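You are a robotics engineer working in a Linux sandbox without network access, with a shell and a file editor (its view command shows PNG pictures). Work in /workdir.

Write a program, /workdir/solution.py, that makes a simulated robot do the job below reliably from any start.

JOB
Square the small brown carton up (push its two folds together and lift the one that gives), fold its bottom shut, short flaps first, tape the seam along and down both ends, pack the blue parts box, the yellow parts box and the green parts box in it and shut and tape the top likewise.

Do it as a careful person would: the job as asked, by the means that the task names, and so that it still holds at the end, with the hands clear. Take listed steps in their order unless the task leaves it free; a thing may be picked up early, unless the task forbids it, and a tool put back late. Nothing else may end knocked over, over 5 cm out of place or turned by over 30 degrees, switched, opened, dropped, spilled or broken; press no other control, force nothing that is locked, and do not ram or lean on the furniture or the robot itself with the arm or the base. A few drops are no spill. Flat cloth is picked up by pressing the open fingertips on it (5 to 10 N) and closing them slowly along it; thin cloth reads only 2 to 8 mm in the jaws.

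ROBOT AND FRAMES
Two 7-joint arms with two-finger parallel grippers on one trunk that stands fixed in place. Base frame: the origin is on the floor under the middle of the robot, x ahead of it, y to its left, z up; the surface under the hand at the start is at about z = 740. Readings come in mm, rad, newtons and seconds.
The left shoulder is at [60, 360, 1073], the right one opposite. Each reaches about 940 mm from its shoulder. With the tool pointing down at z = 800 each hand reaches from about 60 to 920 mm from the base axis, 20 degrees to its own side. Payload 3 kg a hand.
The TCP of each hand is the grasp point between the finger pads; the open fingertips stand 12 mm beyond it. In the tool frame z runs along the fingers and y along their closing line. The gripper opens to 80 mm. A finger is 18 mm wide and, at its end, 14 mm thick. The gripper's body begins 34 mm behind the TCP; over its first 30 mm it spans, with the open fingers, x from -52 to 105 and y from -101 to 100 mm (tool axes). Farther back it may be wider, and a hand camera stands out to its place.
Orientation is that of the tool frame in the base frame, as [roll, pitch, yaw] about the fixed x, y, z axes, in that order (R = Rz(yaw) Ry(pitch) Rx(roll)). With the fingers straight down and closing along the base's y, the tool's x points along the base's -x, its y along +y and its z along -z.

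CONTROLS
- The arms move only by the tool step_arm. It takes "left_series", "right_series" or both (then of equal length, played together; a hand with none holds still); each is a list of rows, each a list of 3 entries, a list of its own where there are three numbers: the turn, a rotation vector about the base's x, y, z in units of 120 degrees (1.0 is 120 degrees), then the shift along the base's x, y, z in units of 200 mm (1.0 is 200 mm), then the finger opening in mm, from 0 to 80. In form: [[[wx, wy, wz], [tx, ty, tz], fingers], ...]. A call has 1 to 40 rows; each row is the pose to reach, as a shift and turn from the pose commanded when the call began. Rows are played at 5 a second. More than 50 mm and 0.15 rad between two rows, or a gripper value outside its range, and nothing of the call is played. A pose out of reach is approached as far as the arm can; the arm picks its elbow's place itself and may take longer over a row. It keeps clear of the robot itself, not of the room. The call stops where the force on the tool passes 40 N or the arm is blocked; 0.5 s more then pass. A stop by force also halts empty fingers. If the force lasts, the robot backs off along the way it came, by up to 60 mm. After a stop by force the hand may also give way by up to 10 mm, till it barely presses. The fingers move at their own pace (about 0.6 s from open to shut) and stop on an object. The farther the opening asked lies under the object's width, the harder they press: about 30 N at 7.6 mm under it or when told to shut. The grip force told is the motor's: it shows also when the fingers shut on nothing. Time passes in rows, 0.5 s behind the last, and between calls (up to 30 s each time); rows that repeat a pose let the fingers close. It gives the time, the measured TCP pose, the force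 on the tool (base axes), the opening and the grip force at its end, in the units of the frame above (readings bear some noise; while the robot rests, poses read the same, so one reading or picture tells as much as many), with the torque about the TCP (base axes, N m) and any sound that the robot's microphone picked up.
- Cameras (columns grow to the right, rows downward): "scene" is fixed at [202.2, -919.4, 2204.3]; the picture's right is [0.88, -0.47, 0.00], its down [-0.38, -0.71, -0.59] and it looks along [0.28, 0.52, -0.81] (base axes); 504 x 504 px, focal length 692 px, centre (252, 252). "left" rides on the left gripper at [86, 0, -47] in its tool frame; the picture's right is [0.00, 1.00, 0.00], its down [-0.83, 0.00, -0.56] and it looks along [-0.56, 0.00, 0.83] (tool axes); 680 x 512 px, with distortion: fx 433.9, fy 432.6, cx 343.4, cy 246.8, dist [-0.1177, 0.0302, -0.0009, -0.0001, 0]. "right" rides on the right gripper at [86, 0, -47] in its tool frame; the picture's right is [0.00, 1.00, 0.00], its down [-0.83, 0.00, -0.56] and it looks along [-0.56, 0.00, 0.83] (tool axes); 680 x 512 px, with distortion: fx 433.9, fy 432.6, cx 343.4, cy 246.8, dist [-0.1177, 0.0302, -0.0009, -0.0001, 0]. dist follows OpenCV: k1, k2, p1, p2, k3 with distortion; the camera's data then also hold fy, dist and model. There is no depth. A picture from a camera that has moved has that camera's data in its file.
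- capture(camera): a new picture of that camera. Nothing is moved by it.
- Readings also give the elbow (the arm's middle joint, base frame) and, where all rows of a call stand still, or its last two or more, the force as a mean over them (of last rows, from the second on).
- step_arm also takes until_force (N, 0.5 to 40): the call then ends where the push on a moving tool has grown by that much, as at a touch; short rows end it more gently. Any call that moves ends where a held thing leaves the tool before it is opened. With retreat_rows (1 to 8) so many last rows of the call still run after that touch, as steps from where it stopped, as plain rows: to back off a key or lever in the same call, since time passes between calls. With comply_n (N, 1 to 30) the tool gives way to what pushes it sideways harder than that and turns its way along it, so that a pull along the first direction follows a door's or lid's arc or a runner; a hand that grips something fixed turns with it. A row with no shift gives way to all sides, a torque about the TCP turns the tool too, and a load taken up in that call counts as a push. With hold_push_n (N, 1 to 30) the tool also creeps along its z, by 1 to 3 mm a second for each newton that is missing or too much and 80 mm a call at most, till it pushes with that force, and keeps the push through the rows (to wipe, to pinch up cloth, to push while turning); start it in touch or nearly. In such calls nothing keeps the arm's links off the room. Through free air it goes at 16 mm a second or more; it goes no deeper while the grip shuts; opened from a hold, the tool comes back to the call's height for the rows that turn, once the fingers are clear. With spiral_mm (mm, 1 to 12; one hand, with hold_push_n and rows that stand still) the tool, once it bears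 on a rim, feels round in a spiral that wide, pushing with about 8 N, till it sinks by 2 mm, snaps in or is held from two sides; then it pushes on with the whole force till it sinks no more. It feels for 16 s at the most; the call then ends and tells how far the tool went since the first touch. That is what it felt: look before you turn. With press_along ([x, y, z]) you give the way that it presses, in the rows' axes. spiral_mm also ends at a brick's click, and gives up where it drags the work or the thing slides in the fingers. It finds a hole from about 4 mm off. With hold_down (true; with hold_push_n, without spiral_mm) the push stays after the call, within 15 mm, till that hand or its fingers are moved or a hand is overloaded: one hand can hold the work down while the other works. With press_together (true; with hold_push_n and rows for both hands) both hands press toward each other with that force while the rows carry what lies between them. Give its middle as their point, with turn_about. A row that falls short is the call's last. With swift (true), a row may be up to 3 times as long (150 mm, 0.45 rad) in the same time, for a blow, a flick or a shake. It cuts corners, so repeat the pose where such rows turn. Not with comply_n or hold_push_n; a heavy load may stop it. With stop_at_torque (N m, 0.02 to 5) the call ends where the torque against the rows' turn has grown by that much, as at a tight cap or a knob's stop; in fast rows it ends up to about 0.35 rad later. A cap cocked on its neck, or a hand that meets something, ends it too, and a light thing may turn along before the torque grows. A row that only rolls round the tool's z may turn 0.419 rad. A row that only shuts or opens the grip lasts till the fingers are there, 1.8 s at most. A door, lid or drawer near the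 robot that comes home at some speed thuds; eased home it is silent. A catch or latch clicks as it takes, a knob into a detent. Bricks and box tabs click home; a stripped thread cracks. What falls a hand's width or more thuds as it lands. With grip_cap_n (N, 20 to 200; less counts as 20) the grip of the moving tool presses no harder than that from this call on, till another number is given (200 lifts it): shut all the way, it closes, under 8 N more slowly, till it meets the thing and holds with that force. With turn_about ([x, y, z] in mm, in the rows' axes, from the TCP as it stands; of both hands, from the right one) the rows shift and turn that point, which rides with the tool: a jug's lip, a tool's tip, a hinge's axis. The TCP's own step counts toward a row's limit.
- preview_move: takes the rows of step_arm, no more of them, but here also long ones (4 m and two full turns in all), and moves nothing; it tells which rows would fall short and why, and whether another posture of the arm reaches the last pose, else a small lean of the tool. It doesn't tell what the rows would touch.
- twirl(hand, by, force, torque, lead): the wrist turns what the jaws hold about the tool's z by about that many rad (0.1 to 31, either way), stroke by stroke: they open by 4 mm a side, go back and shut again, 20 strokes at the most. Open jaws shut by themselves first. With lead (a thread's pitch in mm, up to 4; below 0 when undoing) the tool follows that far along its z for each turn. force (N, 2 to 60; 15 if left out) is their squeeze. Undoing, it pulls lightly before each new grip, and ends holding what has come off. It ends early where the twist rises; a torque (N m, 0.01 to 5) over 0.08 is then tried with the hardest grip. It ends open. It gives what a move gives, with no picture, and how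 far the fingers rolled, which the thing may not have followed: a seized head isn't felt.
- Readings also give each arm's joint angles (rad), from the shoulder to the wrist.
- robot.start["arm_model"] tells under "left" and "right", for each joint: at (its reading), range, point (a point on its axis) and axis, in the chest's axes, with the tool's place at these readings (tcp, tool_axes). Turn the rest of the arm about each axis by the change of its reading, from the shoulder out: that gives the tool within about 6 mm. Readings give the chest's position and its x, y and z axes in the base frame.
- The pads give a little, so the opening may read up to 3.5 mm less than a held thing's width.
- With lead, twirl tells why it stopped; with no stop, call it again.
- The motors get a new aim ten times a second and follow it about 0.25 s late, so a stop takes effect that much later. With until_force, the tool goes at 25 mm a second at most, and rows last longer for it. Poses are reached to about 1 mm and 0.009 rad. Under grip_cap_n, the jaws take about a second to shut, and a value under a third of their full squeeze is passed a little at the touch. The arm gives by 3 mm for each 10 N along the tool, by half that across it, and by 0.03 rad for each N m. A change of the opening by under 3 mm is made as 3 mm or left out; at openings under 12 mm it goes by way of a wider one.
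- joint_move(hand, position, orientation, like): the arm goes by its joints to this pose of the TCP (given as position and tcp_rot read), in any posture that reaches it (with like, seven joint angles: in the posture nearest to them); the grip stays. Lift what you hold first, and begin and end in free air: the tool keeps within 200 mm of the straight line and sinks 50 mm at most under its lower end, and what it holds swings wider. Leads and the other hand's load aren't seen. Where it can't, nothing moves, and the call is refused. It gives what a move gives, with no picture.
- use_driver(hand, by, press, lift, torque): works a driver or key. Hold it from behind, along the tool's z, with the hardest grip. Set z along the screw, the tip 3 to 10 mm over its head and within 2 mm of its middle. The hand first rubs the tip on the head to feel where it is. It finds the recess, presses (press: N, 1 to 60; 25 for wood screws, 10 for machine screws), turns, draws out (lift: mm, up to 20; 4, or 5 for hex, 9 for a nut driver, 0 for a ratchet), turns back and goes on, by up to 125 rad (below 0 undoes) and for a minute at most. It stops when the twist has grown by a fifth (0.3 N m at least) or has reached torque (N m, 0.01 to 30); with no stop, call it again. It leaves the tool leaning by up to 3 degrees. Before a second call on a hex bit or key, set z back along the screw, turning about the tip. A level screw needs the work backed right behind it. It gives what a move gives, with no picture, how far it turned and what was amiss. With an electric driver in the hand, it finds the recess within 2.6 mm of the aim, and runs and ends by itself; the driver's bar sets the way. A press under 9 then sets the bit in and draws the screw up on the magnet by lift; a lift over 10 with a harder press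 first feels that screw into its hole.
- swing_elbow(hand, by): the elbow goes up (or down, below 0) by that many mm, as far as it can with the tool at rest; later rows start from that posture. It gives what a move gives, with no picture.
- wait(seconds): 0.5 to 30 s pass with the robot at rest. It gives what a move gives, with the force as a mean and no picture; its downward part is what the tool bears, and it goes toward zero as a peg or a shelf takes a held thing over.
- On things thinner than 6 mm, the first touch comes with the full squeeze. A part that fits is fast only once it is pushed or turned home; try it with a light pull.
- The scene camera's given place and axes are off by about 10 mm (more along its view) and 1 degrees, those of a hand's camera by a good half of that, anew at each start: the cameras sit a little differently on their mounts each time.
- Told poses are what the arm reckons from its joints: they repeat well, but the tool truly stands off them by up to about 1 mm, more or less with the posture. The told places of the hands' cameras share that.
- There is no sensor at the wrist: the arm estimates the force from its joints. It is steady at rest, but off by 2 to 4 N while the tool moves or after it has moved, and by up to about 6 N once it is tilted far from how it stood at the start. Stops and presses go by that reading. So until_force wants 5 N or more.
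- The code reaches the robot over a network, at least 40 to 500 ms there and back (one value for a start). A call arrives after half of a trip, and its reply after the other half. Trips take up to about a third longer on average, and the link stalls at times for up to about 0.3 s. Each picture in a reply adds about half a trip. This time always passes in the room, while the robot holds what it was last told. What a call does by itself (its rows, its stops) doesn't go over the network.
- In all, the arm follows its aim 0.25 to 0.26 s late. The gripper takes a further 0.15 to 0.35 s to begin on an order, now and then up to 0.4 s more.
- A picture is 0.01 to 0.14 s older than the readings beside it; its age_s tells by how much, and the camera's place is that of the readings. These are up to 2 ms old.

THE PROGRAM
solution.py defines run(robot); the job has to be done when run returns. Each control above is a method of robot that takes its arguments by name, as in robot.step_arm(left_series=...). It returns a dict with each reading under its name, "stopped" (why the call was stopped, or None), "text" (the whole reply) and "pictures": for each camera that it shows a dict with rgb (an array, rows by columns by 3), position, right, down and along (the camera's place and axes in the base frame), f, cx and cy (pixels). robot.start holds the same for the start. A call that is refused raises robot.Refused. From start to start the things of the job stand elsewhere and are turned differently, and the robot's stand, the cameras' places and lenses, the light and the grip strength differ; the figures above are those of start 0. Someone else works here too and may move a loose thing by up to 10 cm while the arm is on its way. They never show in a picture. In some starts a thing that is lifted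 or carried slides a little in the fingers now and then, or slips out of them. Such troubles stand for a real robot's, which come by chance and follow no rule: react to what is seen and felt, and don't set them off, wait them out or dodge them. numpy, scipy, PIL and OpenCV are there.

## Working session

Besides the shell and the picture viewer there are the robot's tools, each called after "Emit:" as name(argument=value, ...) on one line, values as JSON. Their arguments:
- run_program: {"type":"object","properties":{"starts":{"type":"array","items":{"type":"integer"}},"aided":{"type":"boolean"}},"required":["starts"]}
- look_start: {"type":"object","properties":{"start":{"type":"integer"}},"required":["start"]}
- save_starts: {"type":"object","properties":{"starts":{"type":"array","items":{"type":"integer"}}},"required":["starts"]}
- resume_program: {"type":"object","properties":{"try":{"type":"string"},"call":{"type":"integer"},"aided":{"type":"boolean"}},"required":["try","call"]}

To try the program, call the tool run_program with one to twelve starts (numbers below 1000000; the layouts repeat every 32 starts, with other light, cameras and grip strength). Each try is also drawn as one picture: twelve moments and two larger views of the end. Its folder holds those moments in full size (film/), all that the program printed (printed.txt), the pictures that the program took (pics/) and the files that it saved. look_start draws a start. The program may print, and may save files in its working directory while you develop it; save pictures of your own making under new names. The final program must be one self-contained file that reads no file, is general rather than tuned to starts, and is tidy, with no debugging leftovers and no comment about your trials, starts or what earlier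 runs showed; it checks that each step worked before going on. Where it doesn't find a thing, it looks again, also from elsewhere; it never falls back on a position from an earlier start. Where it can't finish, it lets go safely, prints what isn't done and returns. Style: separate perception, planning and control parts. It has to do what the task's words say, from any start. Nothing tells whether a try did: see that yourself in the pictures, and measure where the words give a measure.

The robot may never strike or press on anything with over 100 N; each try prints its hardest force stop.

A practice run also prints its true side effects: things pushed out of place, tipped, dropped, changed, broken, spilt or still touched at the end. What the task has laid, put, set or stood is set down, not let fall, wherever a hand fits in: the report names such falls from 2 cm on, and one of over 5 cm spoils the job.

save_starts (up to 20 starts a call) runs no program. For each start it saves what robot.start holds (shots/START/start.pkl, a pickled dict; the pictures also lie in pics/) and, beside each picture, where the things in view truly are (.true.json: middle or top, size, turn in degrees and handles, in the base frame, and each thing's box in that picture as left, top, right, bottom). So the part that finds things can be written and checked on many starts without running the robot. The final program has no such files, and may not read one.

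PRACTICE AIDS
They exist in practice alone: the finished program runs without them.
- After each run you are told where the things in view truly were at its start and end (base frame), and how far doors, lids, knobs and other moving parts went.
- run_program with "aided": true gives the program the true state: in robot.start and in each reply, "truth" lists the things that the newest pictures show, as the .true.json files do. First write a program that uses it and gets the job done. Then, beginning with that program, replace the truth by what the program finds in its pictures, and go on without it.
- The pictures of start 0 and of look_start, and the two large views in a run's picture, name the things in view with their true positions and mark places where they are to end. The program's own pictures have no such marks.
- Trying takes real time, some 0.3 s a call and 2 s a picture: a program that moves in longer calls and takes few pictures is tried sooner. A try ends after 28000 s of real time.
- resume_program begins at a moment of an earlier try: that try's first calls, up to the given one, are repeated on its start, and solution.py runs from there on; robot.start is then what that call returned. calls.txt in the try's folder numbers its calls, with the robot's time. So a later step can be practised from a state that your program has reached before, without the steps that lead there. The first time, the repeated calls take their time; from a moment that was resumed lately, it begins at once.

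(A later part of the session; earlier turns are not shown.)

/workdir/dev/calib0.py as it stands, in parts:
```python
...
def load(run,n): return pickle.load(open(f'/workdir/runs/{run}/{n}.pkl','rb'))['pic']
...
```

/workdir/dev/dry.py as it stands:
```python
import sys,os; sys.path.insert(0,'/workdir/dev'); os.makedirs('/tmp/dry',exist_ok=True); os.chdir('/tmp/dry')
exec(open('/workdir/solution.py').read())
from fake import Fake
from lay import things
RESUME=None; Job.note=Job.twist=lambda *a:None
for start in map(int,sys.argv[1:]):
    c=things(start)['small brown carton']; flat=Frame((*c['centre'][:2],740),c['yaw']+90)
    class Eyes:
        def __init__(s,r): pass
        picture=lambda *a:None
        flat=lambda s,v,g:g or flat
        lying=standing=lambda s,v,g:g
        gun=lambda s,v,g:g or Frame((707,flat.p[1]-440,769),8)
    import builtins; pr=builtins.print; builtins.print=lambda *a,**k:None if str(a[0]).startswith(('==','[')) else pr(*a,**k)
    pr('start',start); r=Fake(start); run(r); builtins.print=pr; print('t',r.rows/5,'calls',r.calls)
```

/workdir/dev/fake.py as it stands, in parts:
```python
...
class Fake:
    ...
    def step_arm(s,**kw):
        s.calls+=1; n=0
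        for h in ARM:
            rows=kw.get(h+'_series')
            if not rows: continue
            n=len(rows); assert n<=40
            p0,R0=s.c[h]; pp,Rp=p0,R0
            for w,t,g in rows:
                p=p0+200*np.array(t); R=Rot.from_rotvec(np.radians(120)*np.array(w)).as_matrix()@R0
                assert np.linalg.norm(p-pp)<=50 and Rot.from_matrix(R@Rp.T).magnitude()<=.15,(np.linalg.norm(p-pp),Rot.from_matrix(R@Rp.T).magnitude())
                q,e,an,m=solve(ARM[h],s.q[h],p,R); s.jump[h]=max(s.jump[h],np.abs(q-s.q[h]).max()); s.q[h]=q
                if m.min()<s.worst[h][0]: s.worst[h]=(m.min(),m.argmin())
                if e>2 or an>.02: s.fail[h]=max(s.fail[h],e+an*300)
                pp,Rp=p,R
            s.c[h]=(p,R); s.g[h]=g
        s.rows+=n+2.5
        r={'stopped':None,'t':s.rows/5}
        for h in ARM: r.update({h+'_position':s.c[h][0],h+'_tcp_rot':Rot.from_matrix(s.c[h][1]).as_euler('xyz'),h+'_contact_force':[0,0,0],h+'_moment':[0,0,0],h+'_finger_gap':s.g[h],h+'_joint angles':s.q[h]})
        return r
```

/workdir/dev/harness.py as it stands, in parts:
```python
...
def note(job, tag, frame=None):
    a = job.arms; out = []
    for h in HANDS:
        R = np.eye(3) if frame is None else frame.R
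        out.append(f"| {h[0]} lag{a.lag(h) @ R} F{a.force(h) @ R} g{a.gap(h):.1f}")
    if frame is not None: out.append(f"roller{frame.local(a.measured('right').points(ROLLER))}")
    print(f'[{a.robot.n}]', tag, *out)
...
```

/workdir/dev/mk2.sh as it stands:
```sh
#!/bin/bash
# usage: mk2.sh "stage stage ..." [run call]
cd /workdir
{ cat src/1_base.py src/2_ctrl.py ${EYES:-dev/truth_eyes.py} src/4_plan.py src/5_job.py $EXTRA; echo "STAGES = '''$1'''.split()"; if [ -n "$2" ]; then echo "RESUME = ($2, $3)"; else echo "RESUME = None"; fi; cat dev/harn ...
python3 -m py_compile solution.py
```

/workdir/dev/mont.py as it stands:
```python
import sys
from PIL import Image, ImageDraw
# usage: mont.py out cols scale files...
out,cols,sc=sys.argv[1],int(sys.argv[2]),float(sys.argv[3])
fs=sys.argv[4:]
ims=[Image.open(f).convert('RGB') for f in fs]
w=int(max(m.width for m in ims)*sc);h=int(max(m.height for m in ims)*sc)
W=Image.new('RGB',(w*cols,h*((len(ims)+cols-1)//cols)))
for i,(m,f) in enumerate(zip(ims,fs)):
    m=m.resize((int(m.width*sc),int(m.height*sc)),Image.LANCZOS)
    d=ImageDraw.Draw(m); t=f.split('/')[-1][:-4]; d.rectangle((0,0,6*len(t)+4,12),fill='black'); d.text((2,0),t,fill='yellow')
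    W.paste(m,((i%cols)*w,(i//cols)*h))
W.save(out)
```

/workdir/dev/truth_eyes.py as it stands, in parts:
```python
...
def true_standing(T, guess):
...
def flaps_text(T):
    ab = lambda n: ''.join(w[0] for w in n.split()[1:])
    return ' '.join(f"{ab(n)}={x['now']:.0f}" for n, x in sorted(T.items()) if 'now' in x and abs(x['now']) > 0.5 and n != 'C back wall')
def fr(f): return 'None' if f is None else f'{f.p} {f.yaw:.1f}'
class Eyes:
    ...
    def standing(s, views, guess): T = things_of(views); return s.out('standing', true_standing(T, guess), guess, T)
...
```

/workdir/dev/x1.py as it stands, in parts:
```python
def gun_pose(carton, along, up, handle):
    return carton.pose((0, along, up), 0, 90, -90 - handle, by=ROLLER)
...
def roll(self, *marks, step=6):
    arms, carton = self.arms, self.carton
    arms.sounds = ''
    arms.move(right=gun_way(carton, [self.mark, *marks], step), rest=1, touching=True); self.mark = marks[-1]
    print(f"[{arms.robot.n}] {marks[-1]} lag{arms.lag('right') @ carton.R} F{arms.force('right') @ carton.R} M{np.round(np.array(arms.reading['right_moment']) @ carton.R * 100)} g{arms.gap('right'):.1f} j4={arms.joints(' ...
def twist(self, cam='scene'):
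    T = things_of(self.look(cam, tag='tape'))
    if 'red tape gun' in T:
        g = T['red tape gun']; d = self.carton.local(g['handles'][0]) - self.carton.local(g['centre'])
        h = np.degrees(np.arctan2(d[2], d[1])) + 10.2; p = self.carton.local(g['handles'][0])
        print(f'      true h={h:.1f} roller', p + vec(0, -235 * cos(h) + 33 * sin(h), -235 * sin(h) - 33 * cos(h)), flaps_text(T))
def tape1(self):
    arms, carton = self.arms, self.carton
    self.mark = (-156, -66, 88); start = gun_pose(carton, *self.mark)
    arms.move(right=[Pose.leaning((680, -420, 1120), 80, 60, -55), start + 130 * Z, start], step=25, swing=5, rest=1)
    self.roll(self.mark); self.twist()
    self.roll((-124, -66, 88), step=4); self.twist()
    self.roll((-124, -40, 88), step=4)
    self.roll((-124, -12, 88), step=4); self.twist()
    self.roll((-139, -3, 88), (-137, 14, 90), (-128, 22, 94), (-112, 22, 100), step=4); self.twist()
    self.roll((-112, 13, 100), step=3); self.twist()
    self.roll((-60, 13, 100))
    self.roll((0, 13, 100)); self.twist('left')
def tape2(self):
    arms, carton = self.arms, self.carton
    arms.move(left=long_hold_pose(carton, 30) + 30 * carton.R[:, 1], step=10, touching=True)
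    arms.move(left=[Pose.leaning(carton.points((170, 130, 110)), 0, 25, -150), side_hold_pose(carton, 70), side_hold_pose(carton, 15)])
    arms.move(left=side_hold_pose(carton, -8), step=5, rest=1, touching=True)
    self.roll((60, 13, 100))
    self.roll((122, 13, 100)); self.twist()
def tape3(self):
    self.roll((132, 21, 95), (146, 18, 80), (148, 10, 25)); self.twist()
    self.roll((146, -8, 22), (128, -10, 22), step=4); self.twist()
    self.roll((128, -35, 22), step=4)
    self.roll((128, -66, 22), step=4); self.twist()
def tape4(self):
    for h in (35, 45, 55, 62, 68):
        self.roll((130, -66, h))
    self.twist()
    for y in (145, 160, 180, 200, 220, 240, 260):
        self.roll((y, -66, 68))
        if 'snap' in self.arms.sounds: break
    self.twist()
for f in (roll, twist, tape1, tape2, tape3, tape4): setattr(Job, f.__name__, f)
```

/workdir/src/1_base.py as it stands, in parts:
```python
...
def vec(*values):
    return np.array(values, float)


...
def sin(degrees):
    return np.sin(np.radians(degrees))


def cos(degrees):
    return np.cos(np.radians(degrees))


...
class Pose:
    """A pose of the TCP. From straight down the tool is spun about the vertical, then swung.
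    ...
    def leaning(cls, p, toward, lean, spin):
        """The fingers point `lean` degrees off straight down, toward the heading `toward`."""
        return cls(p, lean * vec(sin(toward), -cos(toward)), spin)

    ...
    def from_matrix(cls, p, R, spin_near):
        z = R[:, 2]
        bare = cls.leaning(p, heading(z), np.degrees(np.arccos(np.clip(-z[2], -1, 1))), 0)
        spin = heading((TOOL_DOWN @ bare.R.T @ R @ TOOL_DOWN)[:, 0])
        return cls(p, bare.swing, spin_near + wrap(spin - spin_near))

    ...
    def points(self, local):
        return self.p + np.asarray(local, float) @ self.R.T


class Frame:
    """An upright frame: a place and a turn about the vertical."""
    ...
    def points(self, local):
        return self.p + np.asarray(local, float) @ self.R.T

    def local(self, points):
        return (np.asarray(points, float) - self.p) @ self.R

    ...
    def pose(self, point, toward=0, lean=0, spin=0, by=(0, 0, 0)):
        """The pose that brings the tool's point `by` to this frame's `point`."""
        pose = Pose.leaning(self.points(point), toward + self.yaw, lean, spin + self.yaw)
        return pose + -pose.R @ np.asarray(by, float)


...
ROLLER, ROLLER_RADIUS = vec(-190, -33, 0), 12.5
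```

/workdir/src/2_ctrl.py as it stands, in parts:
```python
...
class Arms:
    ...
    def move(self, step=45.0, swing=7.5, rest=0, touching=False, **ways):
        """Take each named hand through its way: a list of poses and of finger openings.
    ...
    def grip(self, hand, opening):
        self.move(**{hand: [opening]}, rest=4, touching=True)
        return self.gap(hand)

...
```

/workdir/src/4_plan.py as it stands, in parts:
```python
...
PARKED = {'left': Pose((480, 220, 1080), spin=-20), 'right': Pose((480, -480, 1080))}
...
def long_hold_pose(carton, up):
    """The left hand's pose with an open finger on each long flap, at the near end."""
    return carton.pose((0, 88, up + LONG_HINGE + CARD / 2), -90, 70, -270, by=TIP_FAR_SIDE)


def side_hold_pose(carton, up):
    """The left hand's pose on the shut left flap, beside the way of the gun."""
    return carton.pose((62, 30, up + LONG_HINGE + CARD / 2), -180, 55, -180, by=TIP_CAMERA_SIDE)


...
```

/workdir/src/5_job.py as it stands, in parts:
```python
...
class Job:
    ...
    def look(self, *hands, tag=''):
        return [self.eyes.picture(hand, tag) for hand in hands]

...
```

View /tmp/m.png

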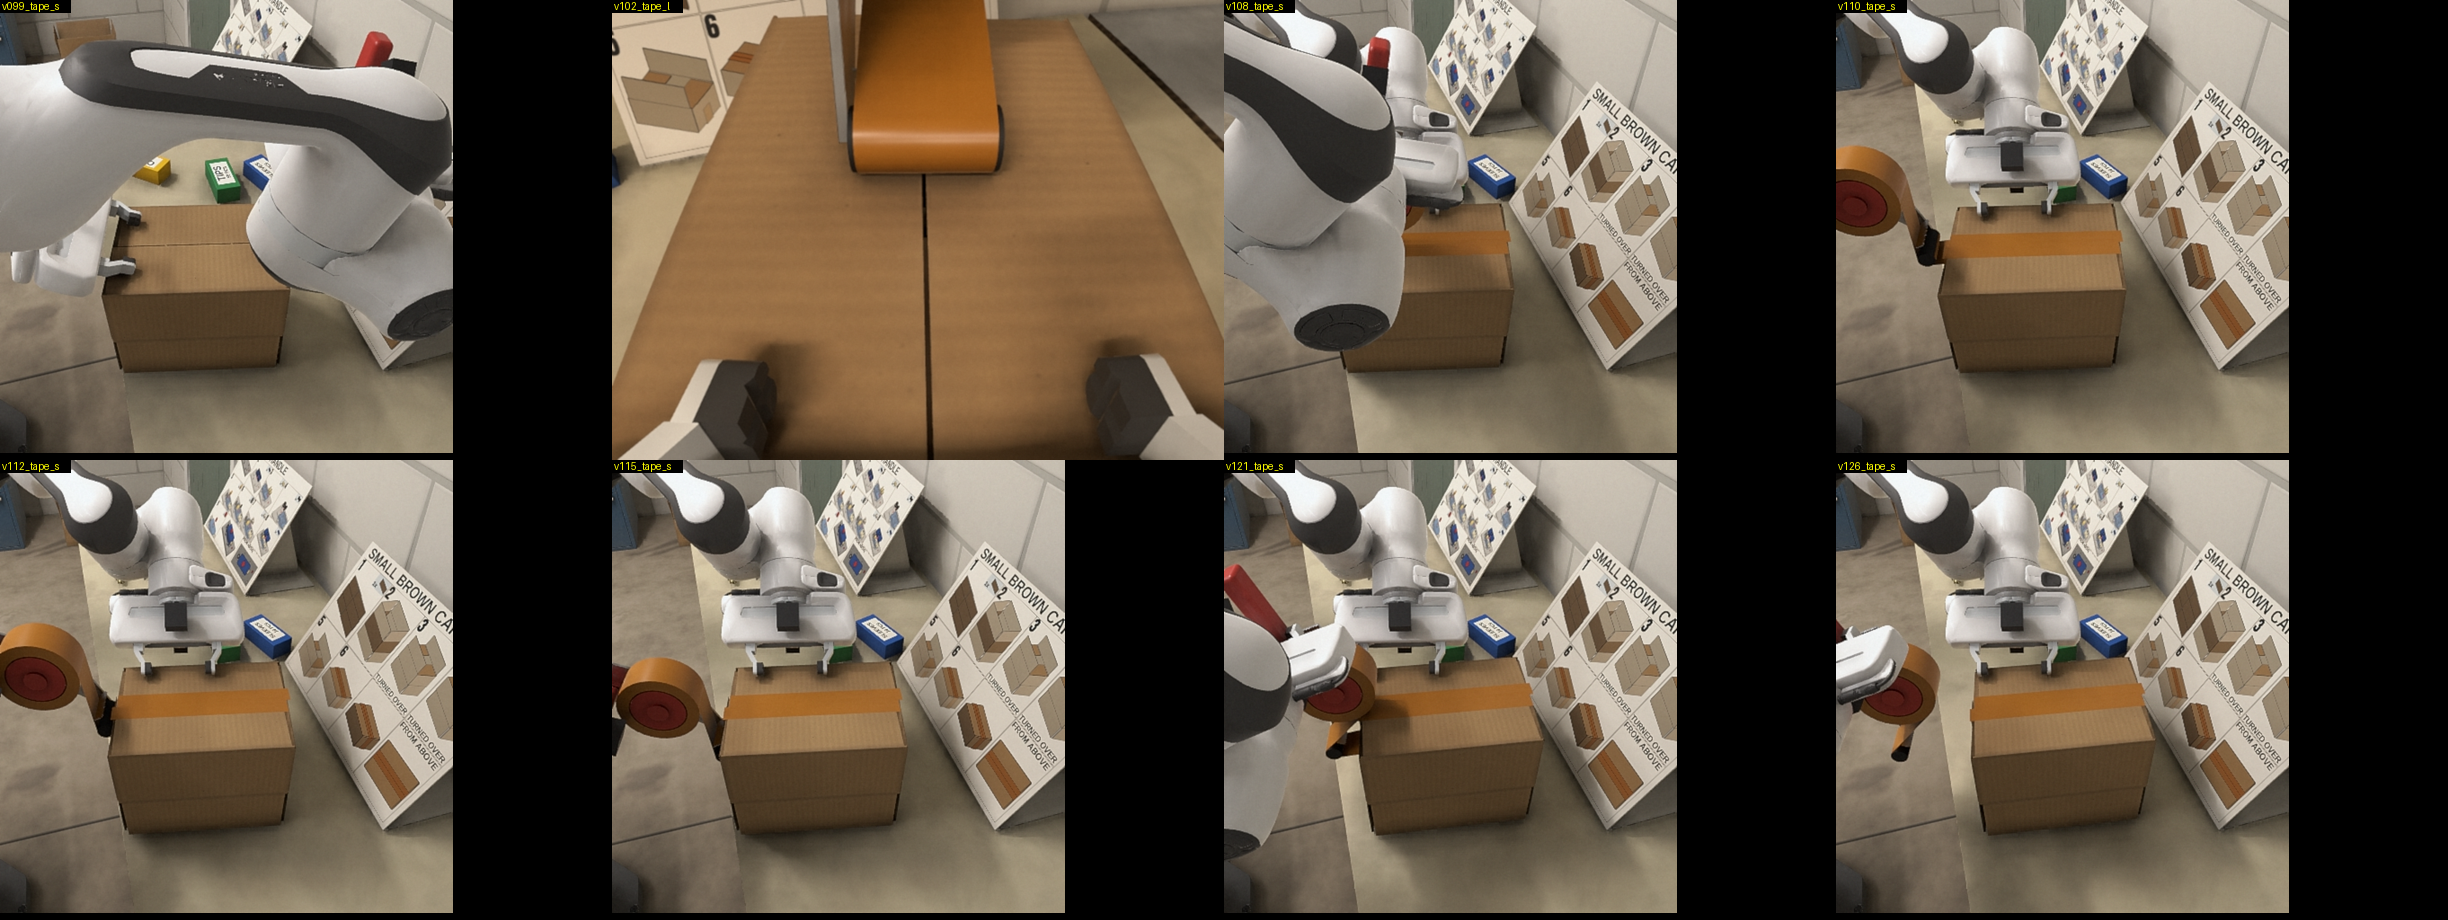

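```bash
cd /workdir; cat >> dev/x1.py <<'E'

def put_gun(self):
    arms, gun = self.arms, self.gun
    here = arms.aim['right']
    arms.move(right=[here + vec(0, -60, 130), Pose.leaning((520, -440, 1130), 80, 50, -70), Pose((580, -500, 1000)), gun.pose((0, 0, 80)), gun.pose((0, 0, 15))], step=30, swing=6)
    arms.move(right=gun.pose((0, 0, -1)), step=4, rest=1, touching=True)
    self.note('gun down')
    arms.grip('right', 60)
    arms.move(right=gun.pose((0, 0, 170)))
    self.gun = self.eyes.gun(self.look('right', tag='gun'), gun)
def inspect(self):
    arms, carton = self.arms, self.carton
    arms.move(left=[arms.aim['left'] + 80 * Z, PARKED['left']])
    self.carton = carton = self.eyes.standing(self.look('scene', tag='end'), carton)
    arms.move(right=[Pose((700, -450, 1050), spin=50), Pose.leaning((825, -380, 990), 110, 15, 125)])
    self.look('right', tag='end')
    arms.move(right=[Pose((650, -450, 1080), spin=50), Pose((520, -260, 1080), spin=0), Pose.leaning((490, -220, 980), 0, 25, 0)])
    self.look('right', tag='end')
for f in (put_gun, inspect): setattr(Job, f.__name__, f)
E
EXTRA=dev/x1.py dev/mk2.sh "survey draw_near square prop stand_up fold_short fold_long take_gun tape1 tape2 tape3 tape4 put_gun inspect" 40 126;  python3 dev/dry.py 10 | tail -3
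```

```text
put_gun        r: m0.06@j4 dq0.11  [-0.5, 0.5, 0.2, 1.7, -0.1, 0.9, -0.3]
inspect        l: m0.59@j2 dq0.30  [-0.8, -0.7, 1.0, 2.4, 0.6, 1.2, -0.5] r: m0.26@j4 dq0.24  [-0.4, -0.3, 0.8, 2.8, 0.3, 0.2, 0.2]
t 260.8 calls 96
```

Emit:
resume_program(try="runs/040_start10", call=126, aided=true)

```text
start 10: the program ran to its end; ended at 300 s after 11 calls; force stops 0; side effects: none; picture: runs/041_start10/film.png
truly, at the start (base frame, mm): small brown carton middle [730.0, -100.0, 742.0], turned -90.0 degrees; blue parts box middle [915.0, 106.0, 760.0], turned 109.0 degrees; small brown carton inside top [685.0, -100.0, 828.0], turned -90.0 degrees; yellow parts box middle [658.0, 217.0, 760.0], turned 137.0 degrees; green parts box middle [815.0, 119.0, 760.0], turned 89.0 degrees; small brown carton back bottom flap middle [636.0, -270.0, 752.0], turned to 0.0 degrees (shut 90.0, open 0.0); small brown carton right bottom flap middle [640.0, -305.0, 745.0], turned to -0.0 degrees (shut 90.0, open 0.0); small brown carton back wall middle [730.0, -270.0, 752.0], turned to 178.0 degrees (shut 90.0, open 0.0); small brown carton right wall middle [730.0, -305.0, 745.0], turned to 2.0 degrees (shut 90.0, open 0.0); small brown carton front bottom flap middle [636.0, -100.0, 742.0], turned to 0.0 degrees (shut 90.0, open 0.0); small brown carton left bottom flap middle [640.0, -65.0, 749.0], turned to 0.0 degrees (shut 90.0, open 0.0); red button middle [640.0, 380.0, 746.0], turned -90.0 degrees; small brown carton back top flap middle [824.0, -270.0, 752.0], turned to 0.0 degrees (shut 90.0, open 0.0); small brown carton right top flap middle [820.0, -305.0, 745.0], turned to -0.0 degrees (shut 90.0, open 0.0); cream shaft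 socket middle [633.0, 459.0, 750.0], turned -80.0 degrees; small brown carton left wall middle [730.0, -65.0, 749.0], turned to 2.0 degrees (shut 90.0, open 0.0)
truly, at the end (base frame, mm): small brown carton middle [699.0, -321.0, 876.0], turned -8.0 degrees; blue parts box middle [915.0, 106.0, 760.0], turned 109.0 degrees; small brown carton inside top [712.0, -236.0, 921.0], turned -8.0 degrees; yellow parts box middle [658.0, 217.0, 760.0], turned 137.0 degrees; green parts box middle [815.0, 119.0, 760.0], turned 89.0 degrees; small brown carton left wall middle [594.0, -218.0, 876.0], turned to 87.7 degrees (shut 90.0, open 0.0); small brown carton left bottom flap middle [637.0, -226.0, 923.0], turned to 89.9 degrees (shut 90.0, open 0.0); small brown carton left top flap middle [594.0, -218.0, 787.0], turned to 0.0 degrees (shut 90.0, open 0.0); small brown carton front bottom flap middle [705.0, -279.0, 927.0], turned to 90.1 degrees (shut 90.0, open 0.0); small brown carton back bottom flap middle [724.0, -193.0, 927.0], turned to 90.2 degrees (shut 90.0, open 0.0); small brown carton back wall middle [731.0, -151.0, 876.0], turned to 92.3 degrees (shut 90.0, open 0.0); small brown carton front top flap middle [699.0, -321.0, 783.0], turned to 0.9 degrees (shut 90.0, open 0.0); small brown carton right bottom flap middle [793.0, -246.0, 923.0], turned to 89.9 degrees (shut 90.0, open 0.0); small brown carton back top flap middle [731.0, -151.0, 783.0], turned to -0.1 degrees (shut 90.0, open 0.0); small brown carton right wall middle [835.0, -254.0, 876.0], turned to 87.7 degrees (shut 90.0, open 0.0); small brown carton right top flap middle [835.0, -254.0, 787.0], turned to -0.0 degrees (shut 90.0, open 0.0)
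truly, parts that move: small brown carton back bottom flap turns from 90 (shut) to 0 (open) degrees: 0 at the start, 0 to 90.3 on the way, 90.2 at the end; small brown carton right bottom flap turns from 90 (shut) to 0 (open) degrees: -0 at the start, -0 to 90 on the way, 89.9 at the end; small brown carton back wall turns from 90 (shut) to 0 (open) degrees: 178 at the start, 92.3 to 178 on the way, 92.3 at the end; small brown carton right wall turns from 90 (shut) to 0 (open) degrees: 2 at the start, 2 to 87.7 on the way, 87.7 at the end; small brown carton front bottom flap turns from 90 (shut) to 0 (open) degrees: 0 at the start, 0 to 90.3 on the way, 90.1 at the end; small brown carton left bottom flap turns from 90 (shut) to 0 (open) degrees: 0 at the start, 0 to 90 on the way, 89.9 at the end; small brown carton back top flap turns from 90 (shut) to 0 (open) degrees: 0 at the start, -0.1 to 0 on the way, -0.1 at the end; small brown carton right top flap turns from 90 (shut) to 0 (open) degrees: -0 at the start, -0 to -0 on the way, -0 at the end
== put_gun @126 t=270
[128] gun down | l lag[1.3 0.6 7.5] F[-1.6 -2.9 12.9] g80.0 | r lag[-0.5 -0.1  0.9] F[ 0.2  0.  -1.1] g21.8
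   SEE gun [ 707.8 -544.1  769. ] 5.0 
== inspect @131 t=284
   SEE standing [ 715. -236.  923.] 82.0 bbf=90 fbf=90 ftf=1 lbf=90 lw=88 rbf=90 rw=88
== end @137 t=299
```

```bash
cd /workdir/runs/041_start10; python3 ../../dev/mont.py /tmp/m.png 2 1.0 v135_end_r.png v137_end_r.png
```

```text
(no output)
```

View /tmp/m.png

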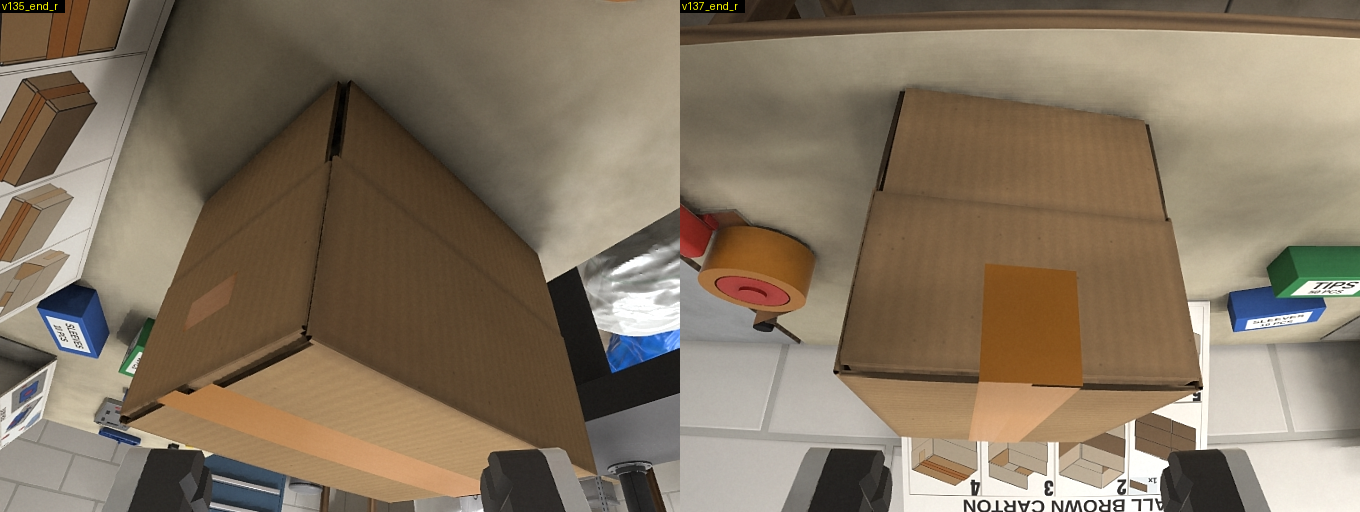

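```bash
cd /workdir; python3 - <<'E'
import re
s=open('dev/x1.py').read()
s=s.replace("""-235 * sin(h) - 33 * cos(h)), flaps_text(T))""","""-235 * sin(h) - 33 * cos(h)), 'carton', fr((lambda f: f and Frame(self.carton.local(f.p), f.yaw - self.carton.yaw))(true_standing(T, self.carton))))""")
a=s.index('def tape1'); b=s.index('for f in (roll')
s=s[:a]+'''def tape1(self):
    arms, carton = self.arms, self.carton
    arms.move(left=long_hold_pose(carton, -14), step=3, touching=True)
    self.mark = (-156, -64, 87); start = gun_pose(carton, *self.mark)
    arms.move(right=[Pose.leaning((680, -420, 1120), 80, 60, -55), start + 130 * Z, start], step=25, swing=5, rest=1)
    self.roll(self.mark); self.twist()
    for y in (-128, -124, -120, -116):
        self.roll((y, -64, 87), step=4)
    self.twist()
    for z in (-50, -35, -20, -8):
        self.roll((-116, z, 87), step=4)
    self.twist()
    self.roll((-134, -2, 88), (-134, 14, 90), (-126, 22, 94), (-114, 22, 100), step=4); self.twist()
    self.roll((-114, 14, 100), step=3); self.twist()
    self.roll((0, 14, 100)); self.twist('left')
def tape2(self):
    arms, carton = self.arms, self.carton
    arms.move(left=long_hold_pose(carton, 30) + 30 * carton.R[:, 1], step=10, touching=True)
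    arms.move(left=[Pose.leaning(carton.points((170, 130, 110)), 0, 25, -150), side_hold_pose(carton, 70), side_hold_pose(carton, 15)])
    arms.move(left=side_hold_pose(carton, -12), step=5, rest=1, touching=True); self.note('held', carton); self.twist()
    self.roll((120, 14, 100)); self.twist()
def tape3(self):
    self.roll((130, 21, 95), (144, 18, 80), (146, 10, 28)); self.twist()
    self.roll((144, -6, 25), (127, -8, 25), step=4); self.twist()
    self.roll((127, -35, 25), step=4)
    self.roll((127, -64, 25), step=4); self.twist(); self.note('held', self.carton)
def tape4(self):
    self.roll((160, -60, 45), (210, -50, 70))
    self.twist()
'''+s[b:]
open('dev/x1.py','w').write(s)
E
EXTRA=dev/x1.py dev/mk2.sh "survey draw_near square prop stand_up fold_short fold_long take_gun tape1 tape2 tape3 tape4 put_gun inspect" 39 87
```

```text
(no output)
```

Emit:
resume_program(try="runs/039_start10", call=87, aided=true)

```text
start 10: the program ran to its end; ended at 294 s after 46 calls; force stops 0; side effects: none; picture: runs/042_start10/film.png
truly, at the start (base frame, mm): small brown carton middle [730.0, -100.0, 742.0], turned -90.0 degrees; blue parts box middle [915.0, 106.0, 760.0], turned 109.0 degrees; small brown carton inside top [685.0, -100.0, 828.0], turned -90.0 degrees; yellow parts box middle [658.0, 217.0, 760.0], turned 137.0 degrees; green parts box middle [815.0, 119.0, 760.0], turned 89.0 degrees; small brown carton back bottom flap middle [636.0, -270.0, 752.0], turned to 0.0 degrees (shut 90.0, open 0.0); small brown carton right bottom flap middle [640.0, -305.0, 745.0], turned to -0.0 degrees (shut 90.0, open 0.0); small brown carton back wall middle [730.0, -270.0, 752.0], turned to 178.0 degrees (shut 90.0, open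 0.0); small brown carton right wall middle [730.0, -305.0, 745.0], turned to 2.0 degrees (shut 90.0, open 0.0); small brown carton front bottom flap middle [636.0, -100.0, 742.0], turned to 0.0 degrees (shut 90.0, open 0.0); small brown carton left bottom flap middle [640.0, -65.0, 749.0], turned to 0.0 degrees (shut 90.0, open 0.0); red button middle [640.0, 380.0, 746.0], turned -90.0 degrees; small brown carton back top flap middle [824.0, -270.0, 752.0], turned to 0.0 degrees (shut 90.0, open 0.0); small brown carton right top flap middle [820.0, -305.0, 745.0], turned to -0.0 degrees (shut 90.0, open 0.0); cream shaft socket middle [633.0, 459.0, 750.0], turned -80.0 degrees; small brown carton left wall middle [730.0, -65.0, 749.0], turned to 2.0 degrees (shut 90.0, open 0.0)
truly, at the end (base frame, mm): small brown carton middle [656.0, -316.0, 876.0], turned -13.0 degrees; blue parts box middle [915.0, 106.0, 760.0], turned 109.0 degrees; small brown carton inside top [676.0, -231.0, 921.0], turned -13.0 degrees; yellow parts box middle [658.0, 217.0, 760.0], turned 137.0 degrees; green parts box middle [815.0, 119.0, 760.0], turned 89.0 degrees; small brown carton left wall middle [561.0, -204.0, 876.0], turned to 87.7 degrees (shut 90.0, open 0.0); small brown carton left bottom flap middle [602.0, -216.0, 923.0], turned to 90.0 degrees (shut 90.0, open 0.0); small brown carton front bottom flap middle [666.0, -274.0, 927.0], turned to 90.2 degrees (shut 90.0, open 0.0); small brown carton left top flap middle [561.0, -204.0, 787.0], turned to 0.0 degrees (shut 90.0, open 0.0); small brown carton back bottom flap middle [692.0, -190.0, 927.0], turned to 90.3 degrees (shut 90.0, open 0.0); small brown carton back wall middle [702.0, -148.0, 876.0], turned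 to 92.3 degrees (shut 90.0, open 0.0); small brown carton right bottom flap middle [756.0, -249.0, 923.0], turned to 90.0 degrees (shut 90.0, open 0.0); small brown carton front top flap middle [656.0, -315.0, 783.0], turned to 1.6 degrees (shut 90.0, open 0.0); small brown carton back top flap middle [702.0, -148.0, 783.0], turned to -0.2 degrees (shut 90.0, open 0.0); small brown carton right wall middle [798.0, -260.0, 876.0], turned to 87.7 degrees (shut 90.0, open 0.0); small brown carton right top flap middle [798.0, -260.0, 787.0], turned to -0.0 degrees (shut 90.0, open 0.0)
truly, parts that move: small brown carton back bottom flap turns from 90 (shut) to 0 (open) degrees: 0 at the start, 0 to 90.3 on the way, 90.3 at the end; small brown carton right bottom flap turns from 90 (shut) to 0 (open) degrees: -0 at the start, -0 to 90 on the way, 90 at the end; small brown carton back wall turns from 90 (shut) to 0 (open) degrees: 178 at the start, 92.3 to 178 on the way, 92.3 at the end; small brown carton right wall turns from 90 (shut) to 0 (open) degrees: 2 at the start, 2 to 87.7 on the way, 87.7 at the end; small brown carton front bottom flap turns from 90 (shut) to 0 (open) degrees: 0 at the start, 0 to 90.3 on the way, 90.2 at the end; small brown carton left bottom flap turns from 90 (shut) to 0 (open) degrees: 0 at the start, 0 to 90 on the way, 90 at the end; small brown carton back top flap turns from 90 (shut) to 0 (open) degrees: 0 at the start, -0.2 to 0 on the way, -0.2 at the end; small brown carton right top flap turns from 90 (shut) to 0 (open) degrees: -0 at the start, -0 to -0 on the way, -0 at the end
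8 -2.  -6.2] M[-68.  14. -37.] g23.0 j4=1.40 
[98] (-116, -35, 87) lag[-1.2 -2.1  0.4] F[ 1.6 -0.8 -6. ] M[-62.  19. -51.] g23.0 j4=1.40 rip
[99] (-116, -20, 87) lag[-1.8 -1.8  0.6] F[-0.  -3.4 -5.1] M[-73.  16. -14.] g23.0 j4=1.40 rip
[100] (-116, -8, 87) lag[-1.5 -1.1  0.1] F[ 2.2 -3.2 -4.4] M[-73.  24. -27.] g23.0 j4=1.40 rip
      true h=81.2 roller [  -1.6 -137.4  -11.3] carton [0.4 0.6 0. ] 0.0
[102] (-114, 22, 100) lag[ 0. -0.  0.] F[ 2.5  1.7 -5.5] M[ 13.  19. -12.] g21.8 j4=1.14 
      true h=99.6 roller [  -0.3 -115.3   18.8] carton [0.5 0.1 0. ] 0.0
[104] (-114, 14, 100) lag[ 0.6 -0.1  5.3] F[2.5 0.7 5. ] M[ 60.  23. -17.] g21.8 j4=1.14 rip
      true h=100.8 roller [  -0.1 -111.7   17.3] carton [0.5 0.1 0. ] 0.0
[106] (0, 14, 100) lag[ 0.3 -0.4  4.7] F[ 2.5 -0.   8.3] M[ 73.  22. -20.] g21.8 j4=1.74 rip, rip, rip
      true h=100.9 roller [-0.4  2.8 17.5] carton [0.5 0.1 0. ] 0.0
== tape2 @107 t=231
[110] held | l lag[ 0.2 -1.5 11. ] F[-3.   1.4 20.7] g80.0 | r lag[ 0.5 -0.5  4.4] F[2.4 0.5 6.8] g22.1 roller[ 2.3  2.1 19.4]
      true h=100.9 roller [-0.4  2.8 16.5] carton [0.5 0.1 0. ] 0.0
[112] (120, 14, 100) lag[-0.   0.6 -0.1] F[ 3.9  3.8 -2.6] M[ 82.   2. -11.] g22.1 j4=2.20 rip, rip, rip
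      true h=102.0 roller [ -0.2 127.2  13.9] carton [0.5 0.1 0. ] 0.0
== tape3 @113 t=246
[114] (146, 10, 28) lag[-0.2  0.   0.1] F[ 2.1  1.  -5.4] M[36.  2.  2.] g21.8 j4=2.95 
      true h=28.0 roller [ -1.  143.8   8.6] carton [0.5 0.1 0. ] 0.0
[116] (127, -8, 25) lag[ 0.5  1.3 -0.7] F[ 2.1  7.6 -4. ] M[ 92.  20. -26.] g23.0 j4=2.91 rip
      true h=29.1 roller [ -0.2 134.4 -21.2] carton [0.5 0.1 0. ] 0.0
[118] (127, -35, 25) lag[ 0.6  1.4 -0.6] F[ 1.8  6.6 -2.1] M[92. 41. -6.] g23.0 j4=2.89 rip
[119] (127, -64, 25) lag[-0.1  1.2 -0.2] F[ 1.3  6.9 -4.6] M[ 88.  12. -17.] g23.0 j4=2.86 
      true h=29.8 roller [ -0.2 136.2 -78.5] carton [0.5 0.1 0. ] 0.0
[120] held | l lag[ 0.9 -1.9 11.4] F[-3.4  2.3 20. ] g80.0 | r lag[-0.1  1.2 -0.2] F[ 1.3  6.9 -4.6] g23.0 roller[  0.8 129.7 -66.4]
== tape4 @120 t=260
[121] (210, -50, 70) lag[-0.  -0.2  0.3] F[ 0.3  1.9 -6. ] M[ 26.   7. -18.] g22.7 j4=2.79 
      true h=71.7 roller [  0.2 214.6 -53.5] carton [0.5 0.1 0. ] 0.0
== put_gun @122 t=264
[124] gun down | l lag[ 2.1  0.3 11.4] F[-2.8 -2.4 20.1] g80.0 | r lag[-0.7 -0.   1. ] F[-0.5  0.5 -0.1] g21.8
   SEE gun [ 710.8 -543.1  769. ] 5.0 
== inspect @127 t=279
   SEE standing [ 679. -232.  923.] 76.7 bbf=90 fbf=90 ftf=2 lbf=90 lw=88 rbf=90
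== end @133 t=293
```

```bash
cd /workdir/runs/042_start10; head -22 printed.txt;  python3 ../../dev/mont.py /tmp/m.png 2 1.0 $(ls v*_end_r.png)
```

```text
== tape1 @87 t=197
[90] (-156, -64, 87) lag[-0.7 -0.6  0.1] F[ 2.7  1.1 -4.4] M[ 24.  26. -16.] g21.8 j4=1.15 
      true h=86.4 roller [  -0.7 -158.6  -65.6] carton [0. 0. 0.] 0.0
[92] (-128, -64, 87) lag[-1.4 -1.9  0.9] F[ 2.1 -3.3 -4.4] M[-70.   9. -24.] g22.1 j4=1.33 
[93] (-124, -64, 87) lag[-1.4 -1.7  1.1] F[ 2.4 -3.7 -3.8] M[-71.  11. -16.] g22.4 j4=1.35 
[94] (-120, -64, 87) lag[-1.4 -2.   0.4] F[ 2.2 -4.7 -4.2] M[-78.  20. -10.] g22.7 j4=1.37 
[95] (-116, -64, 87) lag[-1.4 -2.7  0.7] F[ 1.1 -3.2 -4.9] M[-77.  11. -14.] g23.0 j4=1.39 
      true h=81.3 roller [  -2.4 -138.1  -67.3] carton [0.5 0.1 0. ] 0.0
[97] (-116, -50, 87) lag[-1.9 -2.2  0.4] F[ 1.8 -2.  -6.2] M[-68.  14. -37.] g23.0 j4=1.40 
[98] (-116, -35, 87) lag[-1.2 -2.1  0.4] F[ 1.6 -0.8 -6. ] M[-62.  19. -51.] g23.0 j4=1.40 rip
[99] (-116, -20, 87) lag[-1.8 -1.8  0.6] F[-0.  -3.4 -5.1] M[-73.  16. -14.] g23.0 j4=1.40 rip
[100] (-116, -8, 87) lag[-1.5 -1.1  0.1] F[ 2.2 -3.2 -4.4] M[-73.  24. -27.] g23.0 j4=1.40 rip
      true h=81.2 roller [  -1.6 -137.4  -11.3] carton [0.4 0.6 0. ] 0.0
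[102] (-114, 22, 100) lag[ 0. -0.  0.] F[ 2.5  1.7 -5.5] M[ 13.  19. -12.] g21.8 j4=1.14 
      true h=99.6 roller [  -0.3 -115.3   18.8] carton [0.5 0.1 0. ] 0.0
[104] (-114, 14, 100) lag[ 0.6 -0.1  5.3] F[2.5 0.7 5. ] M[ 60.  23. -17.] g21.8 j4=1.14 rip
      true h=100.8 roller [  -0.1 -111.7   17.3] carton [0.5 0.1 0. ] 0.0
[106] (0, 14, 100) lag[ 0.3 -0.4  4.7] F[ 2.5 -0.   8.3] M[ 73.  22. -20.] g21.8 j4=1.74 rip, rip, rip
      true h=100.9 roller [-0.4  2.8 17.5] carton [0.5 0.1 0. ] 0.0
== tape2 @107 t=231
[110] held | l lag[ 0.2 -1.5 11. ] F[-3.   1.4 20.7] g80.0 | r lag[ 0.5 -0.5  4.4] F[2.4 0.5 6.8] g22.1 roller[ 2.3  2.1 19.4]
      true h=100.9 roller [-0.4  2.8 16.5] carton [0.5 0.1 0. ] 0.0
```

View /tmp/m.png

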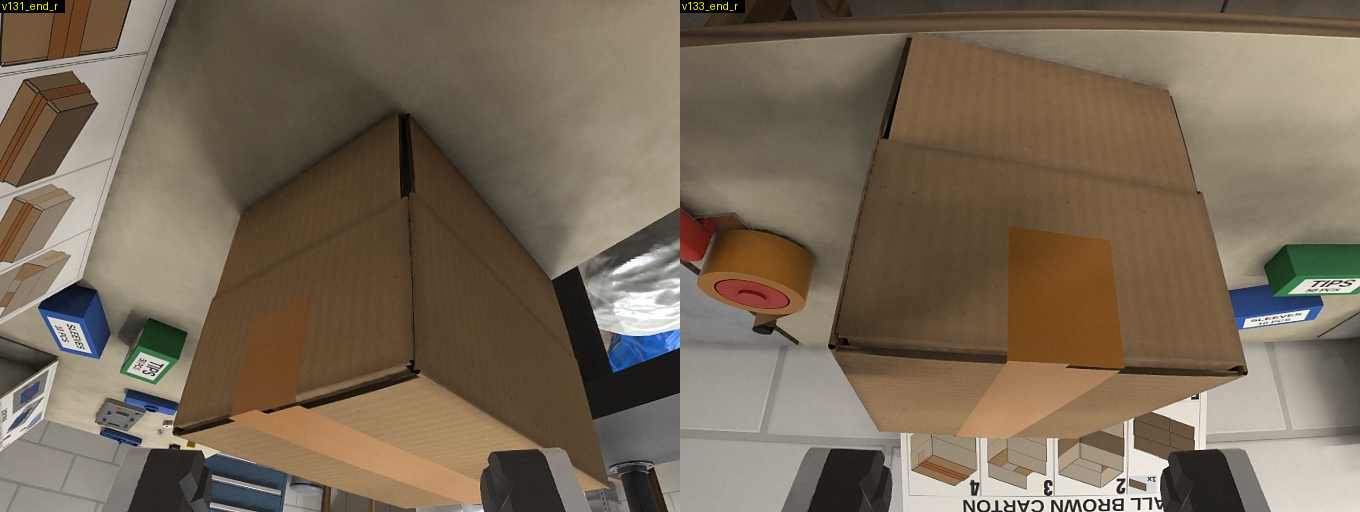

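```bash
cd /workdir; grep -il "finger_force\|grip" runs/*/printed.txt | head; grep -ih "finger_force\|ff=" runs/*/printed.txt | head -5 | cut -c1-300; python3 - <<'E'
import pickle
d=pickle.load(open('shots/10/start.pkl','rb')); print([k for k in d]); print(d['text'][:1500])
E
```

```text
runs/004_start0/printed.txt
runs/006_start10/printed.txt
runs/012_start10/printed.txt
runs/021_start10/printed.txt
runs/022_start10/printed.txt
runs/023_start10/printed.txt
left_finger_force: 0.1
right_finger_force: 0.1
{'stopped': None, 't': 3.0, 'left_position': [513.5, 238.0, 992.6], 'left_tcp_rot': [3.142, 0.0, -3.14], 'left_contact_force': [-0.5, -0.7, -0.1], 'left_moment': [0.15, -0.12, -0.03], 'left_finger_gap': 80.0, 'left_finger_force': 0.1, 'left_joint angles': [0.178, -0.127, 0.084, 2.435, 0.016, 0.833, 
dict_keys(['stopped', 'text', 't', 'left_position', 'left_tcp_rot', 'left_contact_force', 'left_moment', 'left_finger_gap', 'left_finger_force', 'left_joint angles', 'left_elbow', 'right_position', 'right_tcp_rot', 'right_contact_force', 'right_moment', 'right_finger_gap', 'right_finger_force', 'rig
    b.play({'left': [left(t, off=np.interp(t, [0, 90], [10, 5])) for t in np.linspace(prev, psi, 5)[1:]] }); prev = psi; b.say(f'psi {psi}')
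['stopped', 'text', 't', 'left_position', 'left_tcp_rot', 'left_contact_force', 'left_moment', 'left_finger_gap', 'left_finger_force', 'left_joint angles', 'left_elbow', 'right_position', 'right_tcp_rot', 'right_contact_force', 'right_moment', 'right_finger_gap', 'right_finger_force', 'right_joint angles', 'right_elbow', 'chest position', 'chest axes', 'pictures', 'arm_model']
t: 0.0
left_position: [573.9, 307.8, 1060.9]
left_tcp_rot: [-3.141, 0.0, -3.142]
left_contact_force: [0.0, 0.0, 0.0]
left_moment: [0.0, 0.0, 0.0]
left_finger_gap: 80.0
left_finger_force: 0.0
left_joint angles: [0.07, -0.08, 0.031, 2.19, 0.003, 1.031, 0.099]
left_elbow: [115.9, 352.9, 1395.0]
right_position: [562.0, -273.8, 982.2]
right_tcp_rot: [-3.141, 0.0, -3.14]
right_contact_force: [0.0, 0.0, 0.0]
right_moment: [0.0, 0.0, 0.0]
right_finger_gap: 80.0
right_finger_force: 0.0
right_joint angles: [0.094, 0.002, 0.075, 2.314, -0.002, 0.826, 0.169]
right_elbow: [142.2, -346.0, 1389.0]
chest position: [0.0, -0.0, 1073.0]
chest axes: [[1.0, 0.0004, 0.0], [-0.0004, 1.0, 0.0], [0.0, 0.0, 1.0]]
```

```bash
cd /workdir; cat > dev/x2.py <<'E'

def grasp_of(gun): return gun.pose((8, 0, 16), 180, 20)
def gun_pose(carton, along, up, handle):
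    plain = carton.pose((0, along, up), 0, 90, -90 - handle, by=ROLLER)
    a, b = Frame((0, 0, 0), 0).pose((0, 0, 0)), grasp_of(Frame((0, 0, 0), 0))
    return Pose.from_matrix(plain.points(b.p @ a.R), plain.R @ a.R.T @ b.R, plain.spin)
def take_gun(self):
    arms, gun = self.arms, self.gun
    arms.move(right=[Pose((600, -430, 1080), spin=-20), 44, gun.pose((0, 0, 170))])
    self.gun = gun = self.eyes.gun(self.look('right', tag='gun'), gun)
    g = grasp_of(gun)
    arms.move(right=[g + 60 * Z, g], step=15, touching=True)
    self.note('at gun')
    arms.grip('right', 0); print('grip force', arms.reading['right_finger_force'])
    self.look('right', 'scene', tag='gripped')
    arms.move(right=[g + 80 * Z, Pose((580, -500, 1000), g.swing)], step=25)
    self.note('gun')
def tape1(self):
    arms, carton = self.arms, self.carton
    arms.move(left=long_hold_pose(carton, -14), step=3, touching=True)
    self.mark = (-156, -64, 87); start = gun_pose(carton, *self.mark)
    arms.move(right=[Pose.leaning((680, -420, 1120), 90, 70, -55), start + 130 * Z, start], step=25, swing=5, rest=1)
    self.roll(self.mark); self.twist()
    for y in (-128, -124, -120, -116):
        self.roll((y, -64, 87), step=4)
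    self.twist()
    for z in (-50, -35, -20, -8):
        self.roll((-116, z, 87), step=4)
    self.twist()
for f in (take_gun, tape1): setattr(Job, f.__name__, f)
E
EXTRA="dev/x1.py dev/x2.py" dev/mk2.sh "survey draw_near square prop stand_up fold_short fold_long take_gun tape1" 39 81; sed -i "s/h+'_moment':\[0,0,0\],/h+'_moment':[0,0,0],h+'_finger_force':30,/" dev/fake.py; python3 dev/dry.py 10 | tail -3
```

```text
take_gun       r: m0.75@j2 dq0.13  [-0.2, 0.2, -0.1, 1.9, -0.1, 1.3, -0.2]
tape1          l: m0.70@j5 dq0.00  [0.4, 0.7, 0.6, 1.8, -2.2, 1.0, -0.9] r: m0.60@j4 dq0.08  [-0.3, 0.8, 0.3, 1.4, 1.7, 1.6, 0.9]
t 188.6 calls 70
```

Emit:
resume_program(try="runs/039_start10", call=81, aided=true)

```text
start 10: the program ran to its end; ended at 222 s after 21 calls; force stops 0; side effects: pc carton back bottom is still touched; pc carton front bottom is still touched; pc gun is still touched; picture: runs/043_start10/film.png
truly, at the start (base frame, mm): small brown carton middle [730.0, -100.0, 742.0], turned -90.0 degrees; blue parts box middle [915.0, 106.0, 760.0], turned 109.0 degrees; small brown carton inside top [685.0, -100.0, 828.0], turned -90.0 degrees; yellow parts box middle [658.0, 217.0, 760.0], turned 137.0 degrees; green parts box middle [815.0, 119.0, 760.0], turned 89.0 degrees; small brown carton back bottom flap middle [636.0, -270.0, 752.0], turned to 0.0 degrees (shut 90.0, open 0.0); small brown carton right bottom flap middle [640.0, -305.0, 745.0], turned to -0.0 degrees (shut 90.0, open 0.0); small brown carton back wall middle [730.0, -270.0, 752.0], turned to 178.0 degrees (shut 90.0, open 0.0); small brown carton right wall middle [730.0, -305.0, 745.0], turned to 2.0 degrees (shut 90.0, open 0.0); small brown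 carton front bottom flap middle [636.0, -100.0, 742.0], turned to 0.0 degrees (shut 90.0, open 0.0); small brown carton left bottom flap middle [640.0, -65.0, 749.0], turned to 0.0 degrees (shut 90.0, open 0.0); red button middle [640.0, 380.0, 746.0], turned -90.0 degrees; small brown carton back top flap middle [824.0, -270.0, 752.0], turned to 0.0 degrees (shut 90.0, open 0.0); small brown carton right top flap middle [820.0, -305.0, 745.0], turned to -0.0 degrees (shut 90.0, open 0.0); cream shaft socket middle [633.0, 459.0, 750.0], turned -80.0 degrees; small brown carton left wall middle [730.0, -65.0, 749.0], turned to 2.0 degrees (shut 90.0, open 0.0)
truly, at the end (base frame, mm): small brown carton middle [655.0, -315.0, 877.0], turned -13.0 degrees; blue parts box middle [915.0, 106.0, 760.0], turned 109.0 degrees; yellow parts box middle [658.0, 217.0, 760.0], turned 137.0 degrees; green parts box middle [815.0, 119.0, 760.0], turned 89.0 degrees; small brown carton left bottom flap middle [601.0, -215.0, 923.0], turned to 90.0 degrees (shut 90.0, open 0.0); small brown carton left wall middle [560.0, -204.0, 876.0], turned to 87.7 degrees (shut 90.0, open 0.0); red tape gun middle [838.0, -270.0, 1060.0], turned -17.0 degrees; small brown carton front bottom flap middle [665.0, -273.0, 927.0], turned to 90.3 degrees (shut 90.0, open 0.0); small brown carton left top flap middle [560.0, -204.0, 786.0], turned to 0.0 degrees (shut 90.0, open 0.0); small brown carton front top flap middle [656.0, -314.0, 783.0], turned to 1.5 degrees (shut 90.0, open 0.0); leaflet middle [1024.0, -185.0, 873.0], turned -90.0 degrees
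truly, parts that move: small brown carton back bottom flap turns from 90 (shut) to 0 (open) degrees: 0 at the start, -2.9 to 90.3 on the way, 90.3 at the end; small brown carton right bottom flap turns from 90 (shut) to 0 (open) degrees: -0 at the start, -0 to 119.1 on the way, 90 at the end; small brown carton back wall turns from 90 (shut) to 0 (open) degrees: 178 at the start, 87.2 to 178 on the way, 92.3 at the end; small brown carton right wall turns from 90 (shut) to 0 (open) degrees: 2 at the start, 2 to 92.8 on the way, 87.7 at the end; small brown carton front bottom flap turns from 90 (shut) to 0 (open) degrees: 0 at the start, -3.6 to 90.3 on the way, 90.3 at the end; small brown carton left bottom flap turns from 90 (shut) to 0 (open) degrees: 0 at the start, 0 to 117.8 on the way, 90 at the end; small brown carton back top flap turns from 90 (shut) to 0 (open) degrees: 0 at the start, -0.4 to 2.1 on the way, -0.3 at the end; small brown carton right top flap turns from 90 (shut) to 0 (open) degrees: -0 at the start, -0 to -0 on the way, -0 at the end
== take_gun @81 t=184
   SEE gun [ 706.8 -544.1  769. ] 5.0 
[84] at gun | l lag[ 0.3 -1.5  8.1] F[ 1.1  2.9 13.8] g80.0 | r lag[0.7 0.1 0.5] F[ 0.6 -0.8  0.9] g43.8
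grip force 28.1
[88] gun | l lag[ 0.6 -1.8  8.1] F[ 1.1  3.  13.5] g80.0 | r lag[0. 0. 0.] F[ 0.8  0.5 -4.1] g21.8
== tape1 @88 t=198
[91] (-156, -64, 87) lag[ 0.7 -0.   0.3] F[ 1.4  2.3 -3.5] M[ 19.  14. -26.] g21.8 j4=1.08 
      true h=86.4 roller [   1.2 -158.2  -64.6] carton [0. 0. 0.] 0.0
[93] (-128, -64, 87) lag[-1.1 -1.1  1.4] F[ 2.8 -2.3 -5.3] M[-56.  -5. -45.] g22.1 j4=1.26 
[94] (-124, -64, 87) lag[-0.2 -1.4  1.3] F[ 0.5 -3.3 -4.7] M[-64.  17. -38.] g22.4 j4=1.28 
[95] (-120, -64, 87) lag[-0.2 -1.5  1.6] F[ 0.2 -3.9 -4.6] M[-68.  13. -31.] g22.7 j4=1.31 
[96] (-116, -64, 87) lag[-1.2 -1.3  1.1] F[ 0.4 -4.1 -4.4] M[-69.  18. -36.] g23.0 j4=1.33 
      true h=81.0 roller [   0.3 -137.5  -66.3] carton [0.5 0.1 0. ] 0.0
[98] (-116, -50, 87) lag[-0.3 -1.6  0.5] F[ 1.5 -3.1 -5.5] M[-65.  18. -45.] g23.0 j4=1.34 
[99] (-116, -35, 87) lag[-1.  -1.8  0.8] F[ 1.2 -2.4 -4.8] M[-58.  18. -45.] g23.0 j4=1.35 rip
[100] (-116, -20, 87) lag[-0.6 -1.3  1.1] F[ 1.8 -1.9 -4.5] M[-61.  18. -60.] g23.0 j4=1.36 rip
[101] (-116, -8, 87) lag[-0.  -0.6  0.6] F[ 0.7 -2.4 -5.9] M[-55.  17. -41.] g23.0 j4=1.37 rip
      true h=81.7 roller [   1.3 -134.4  -10.3] carton [-0.1  0.4  0. ] 0.0
== end @102 t=221
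```

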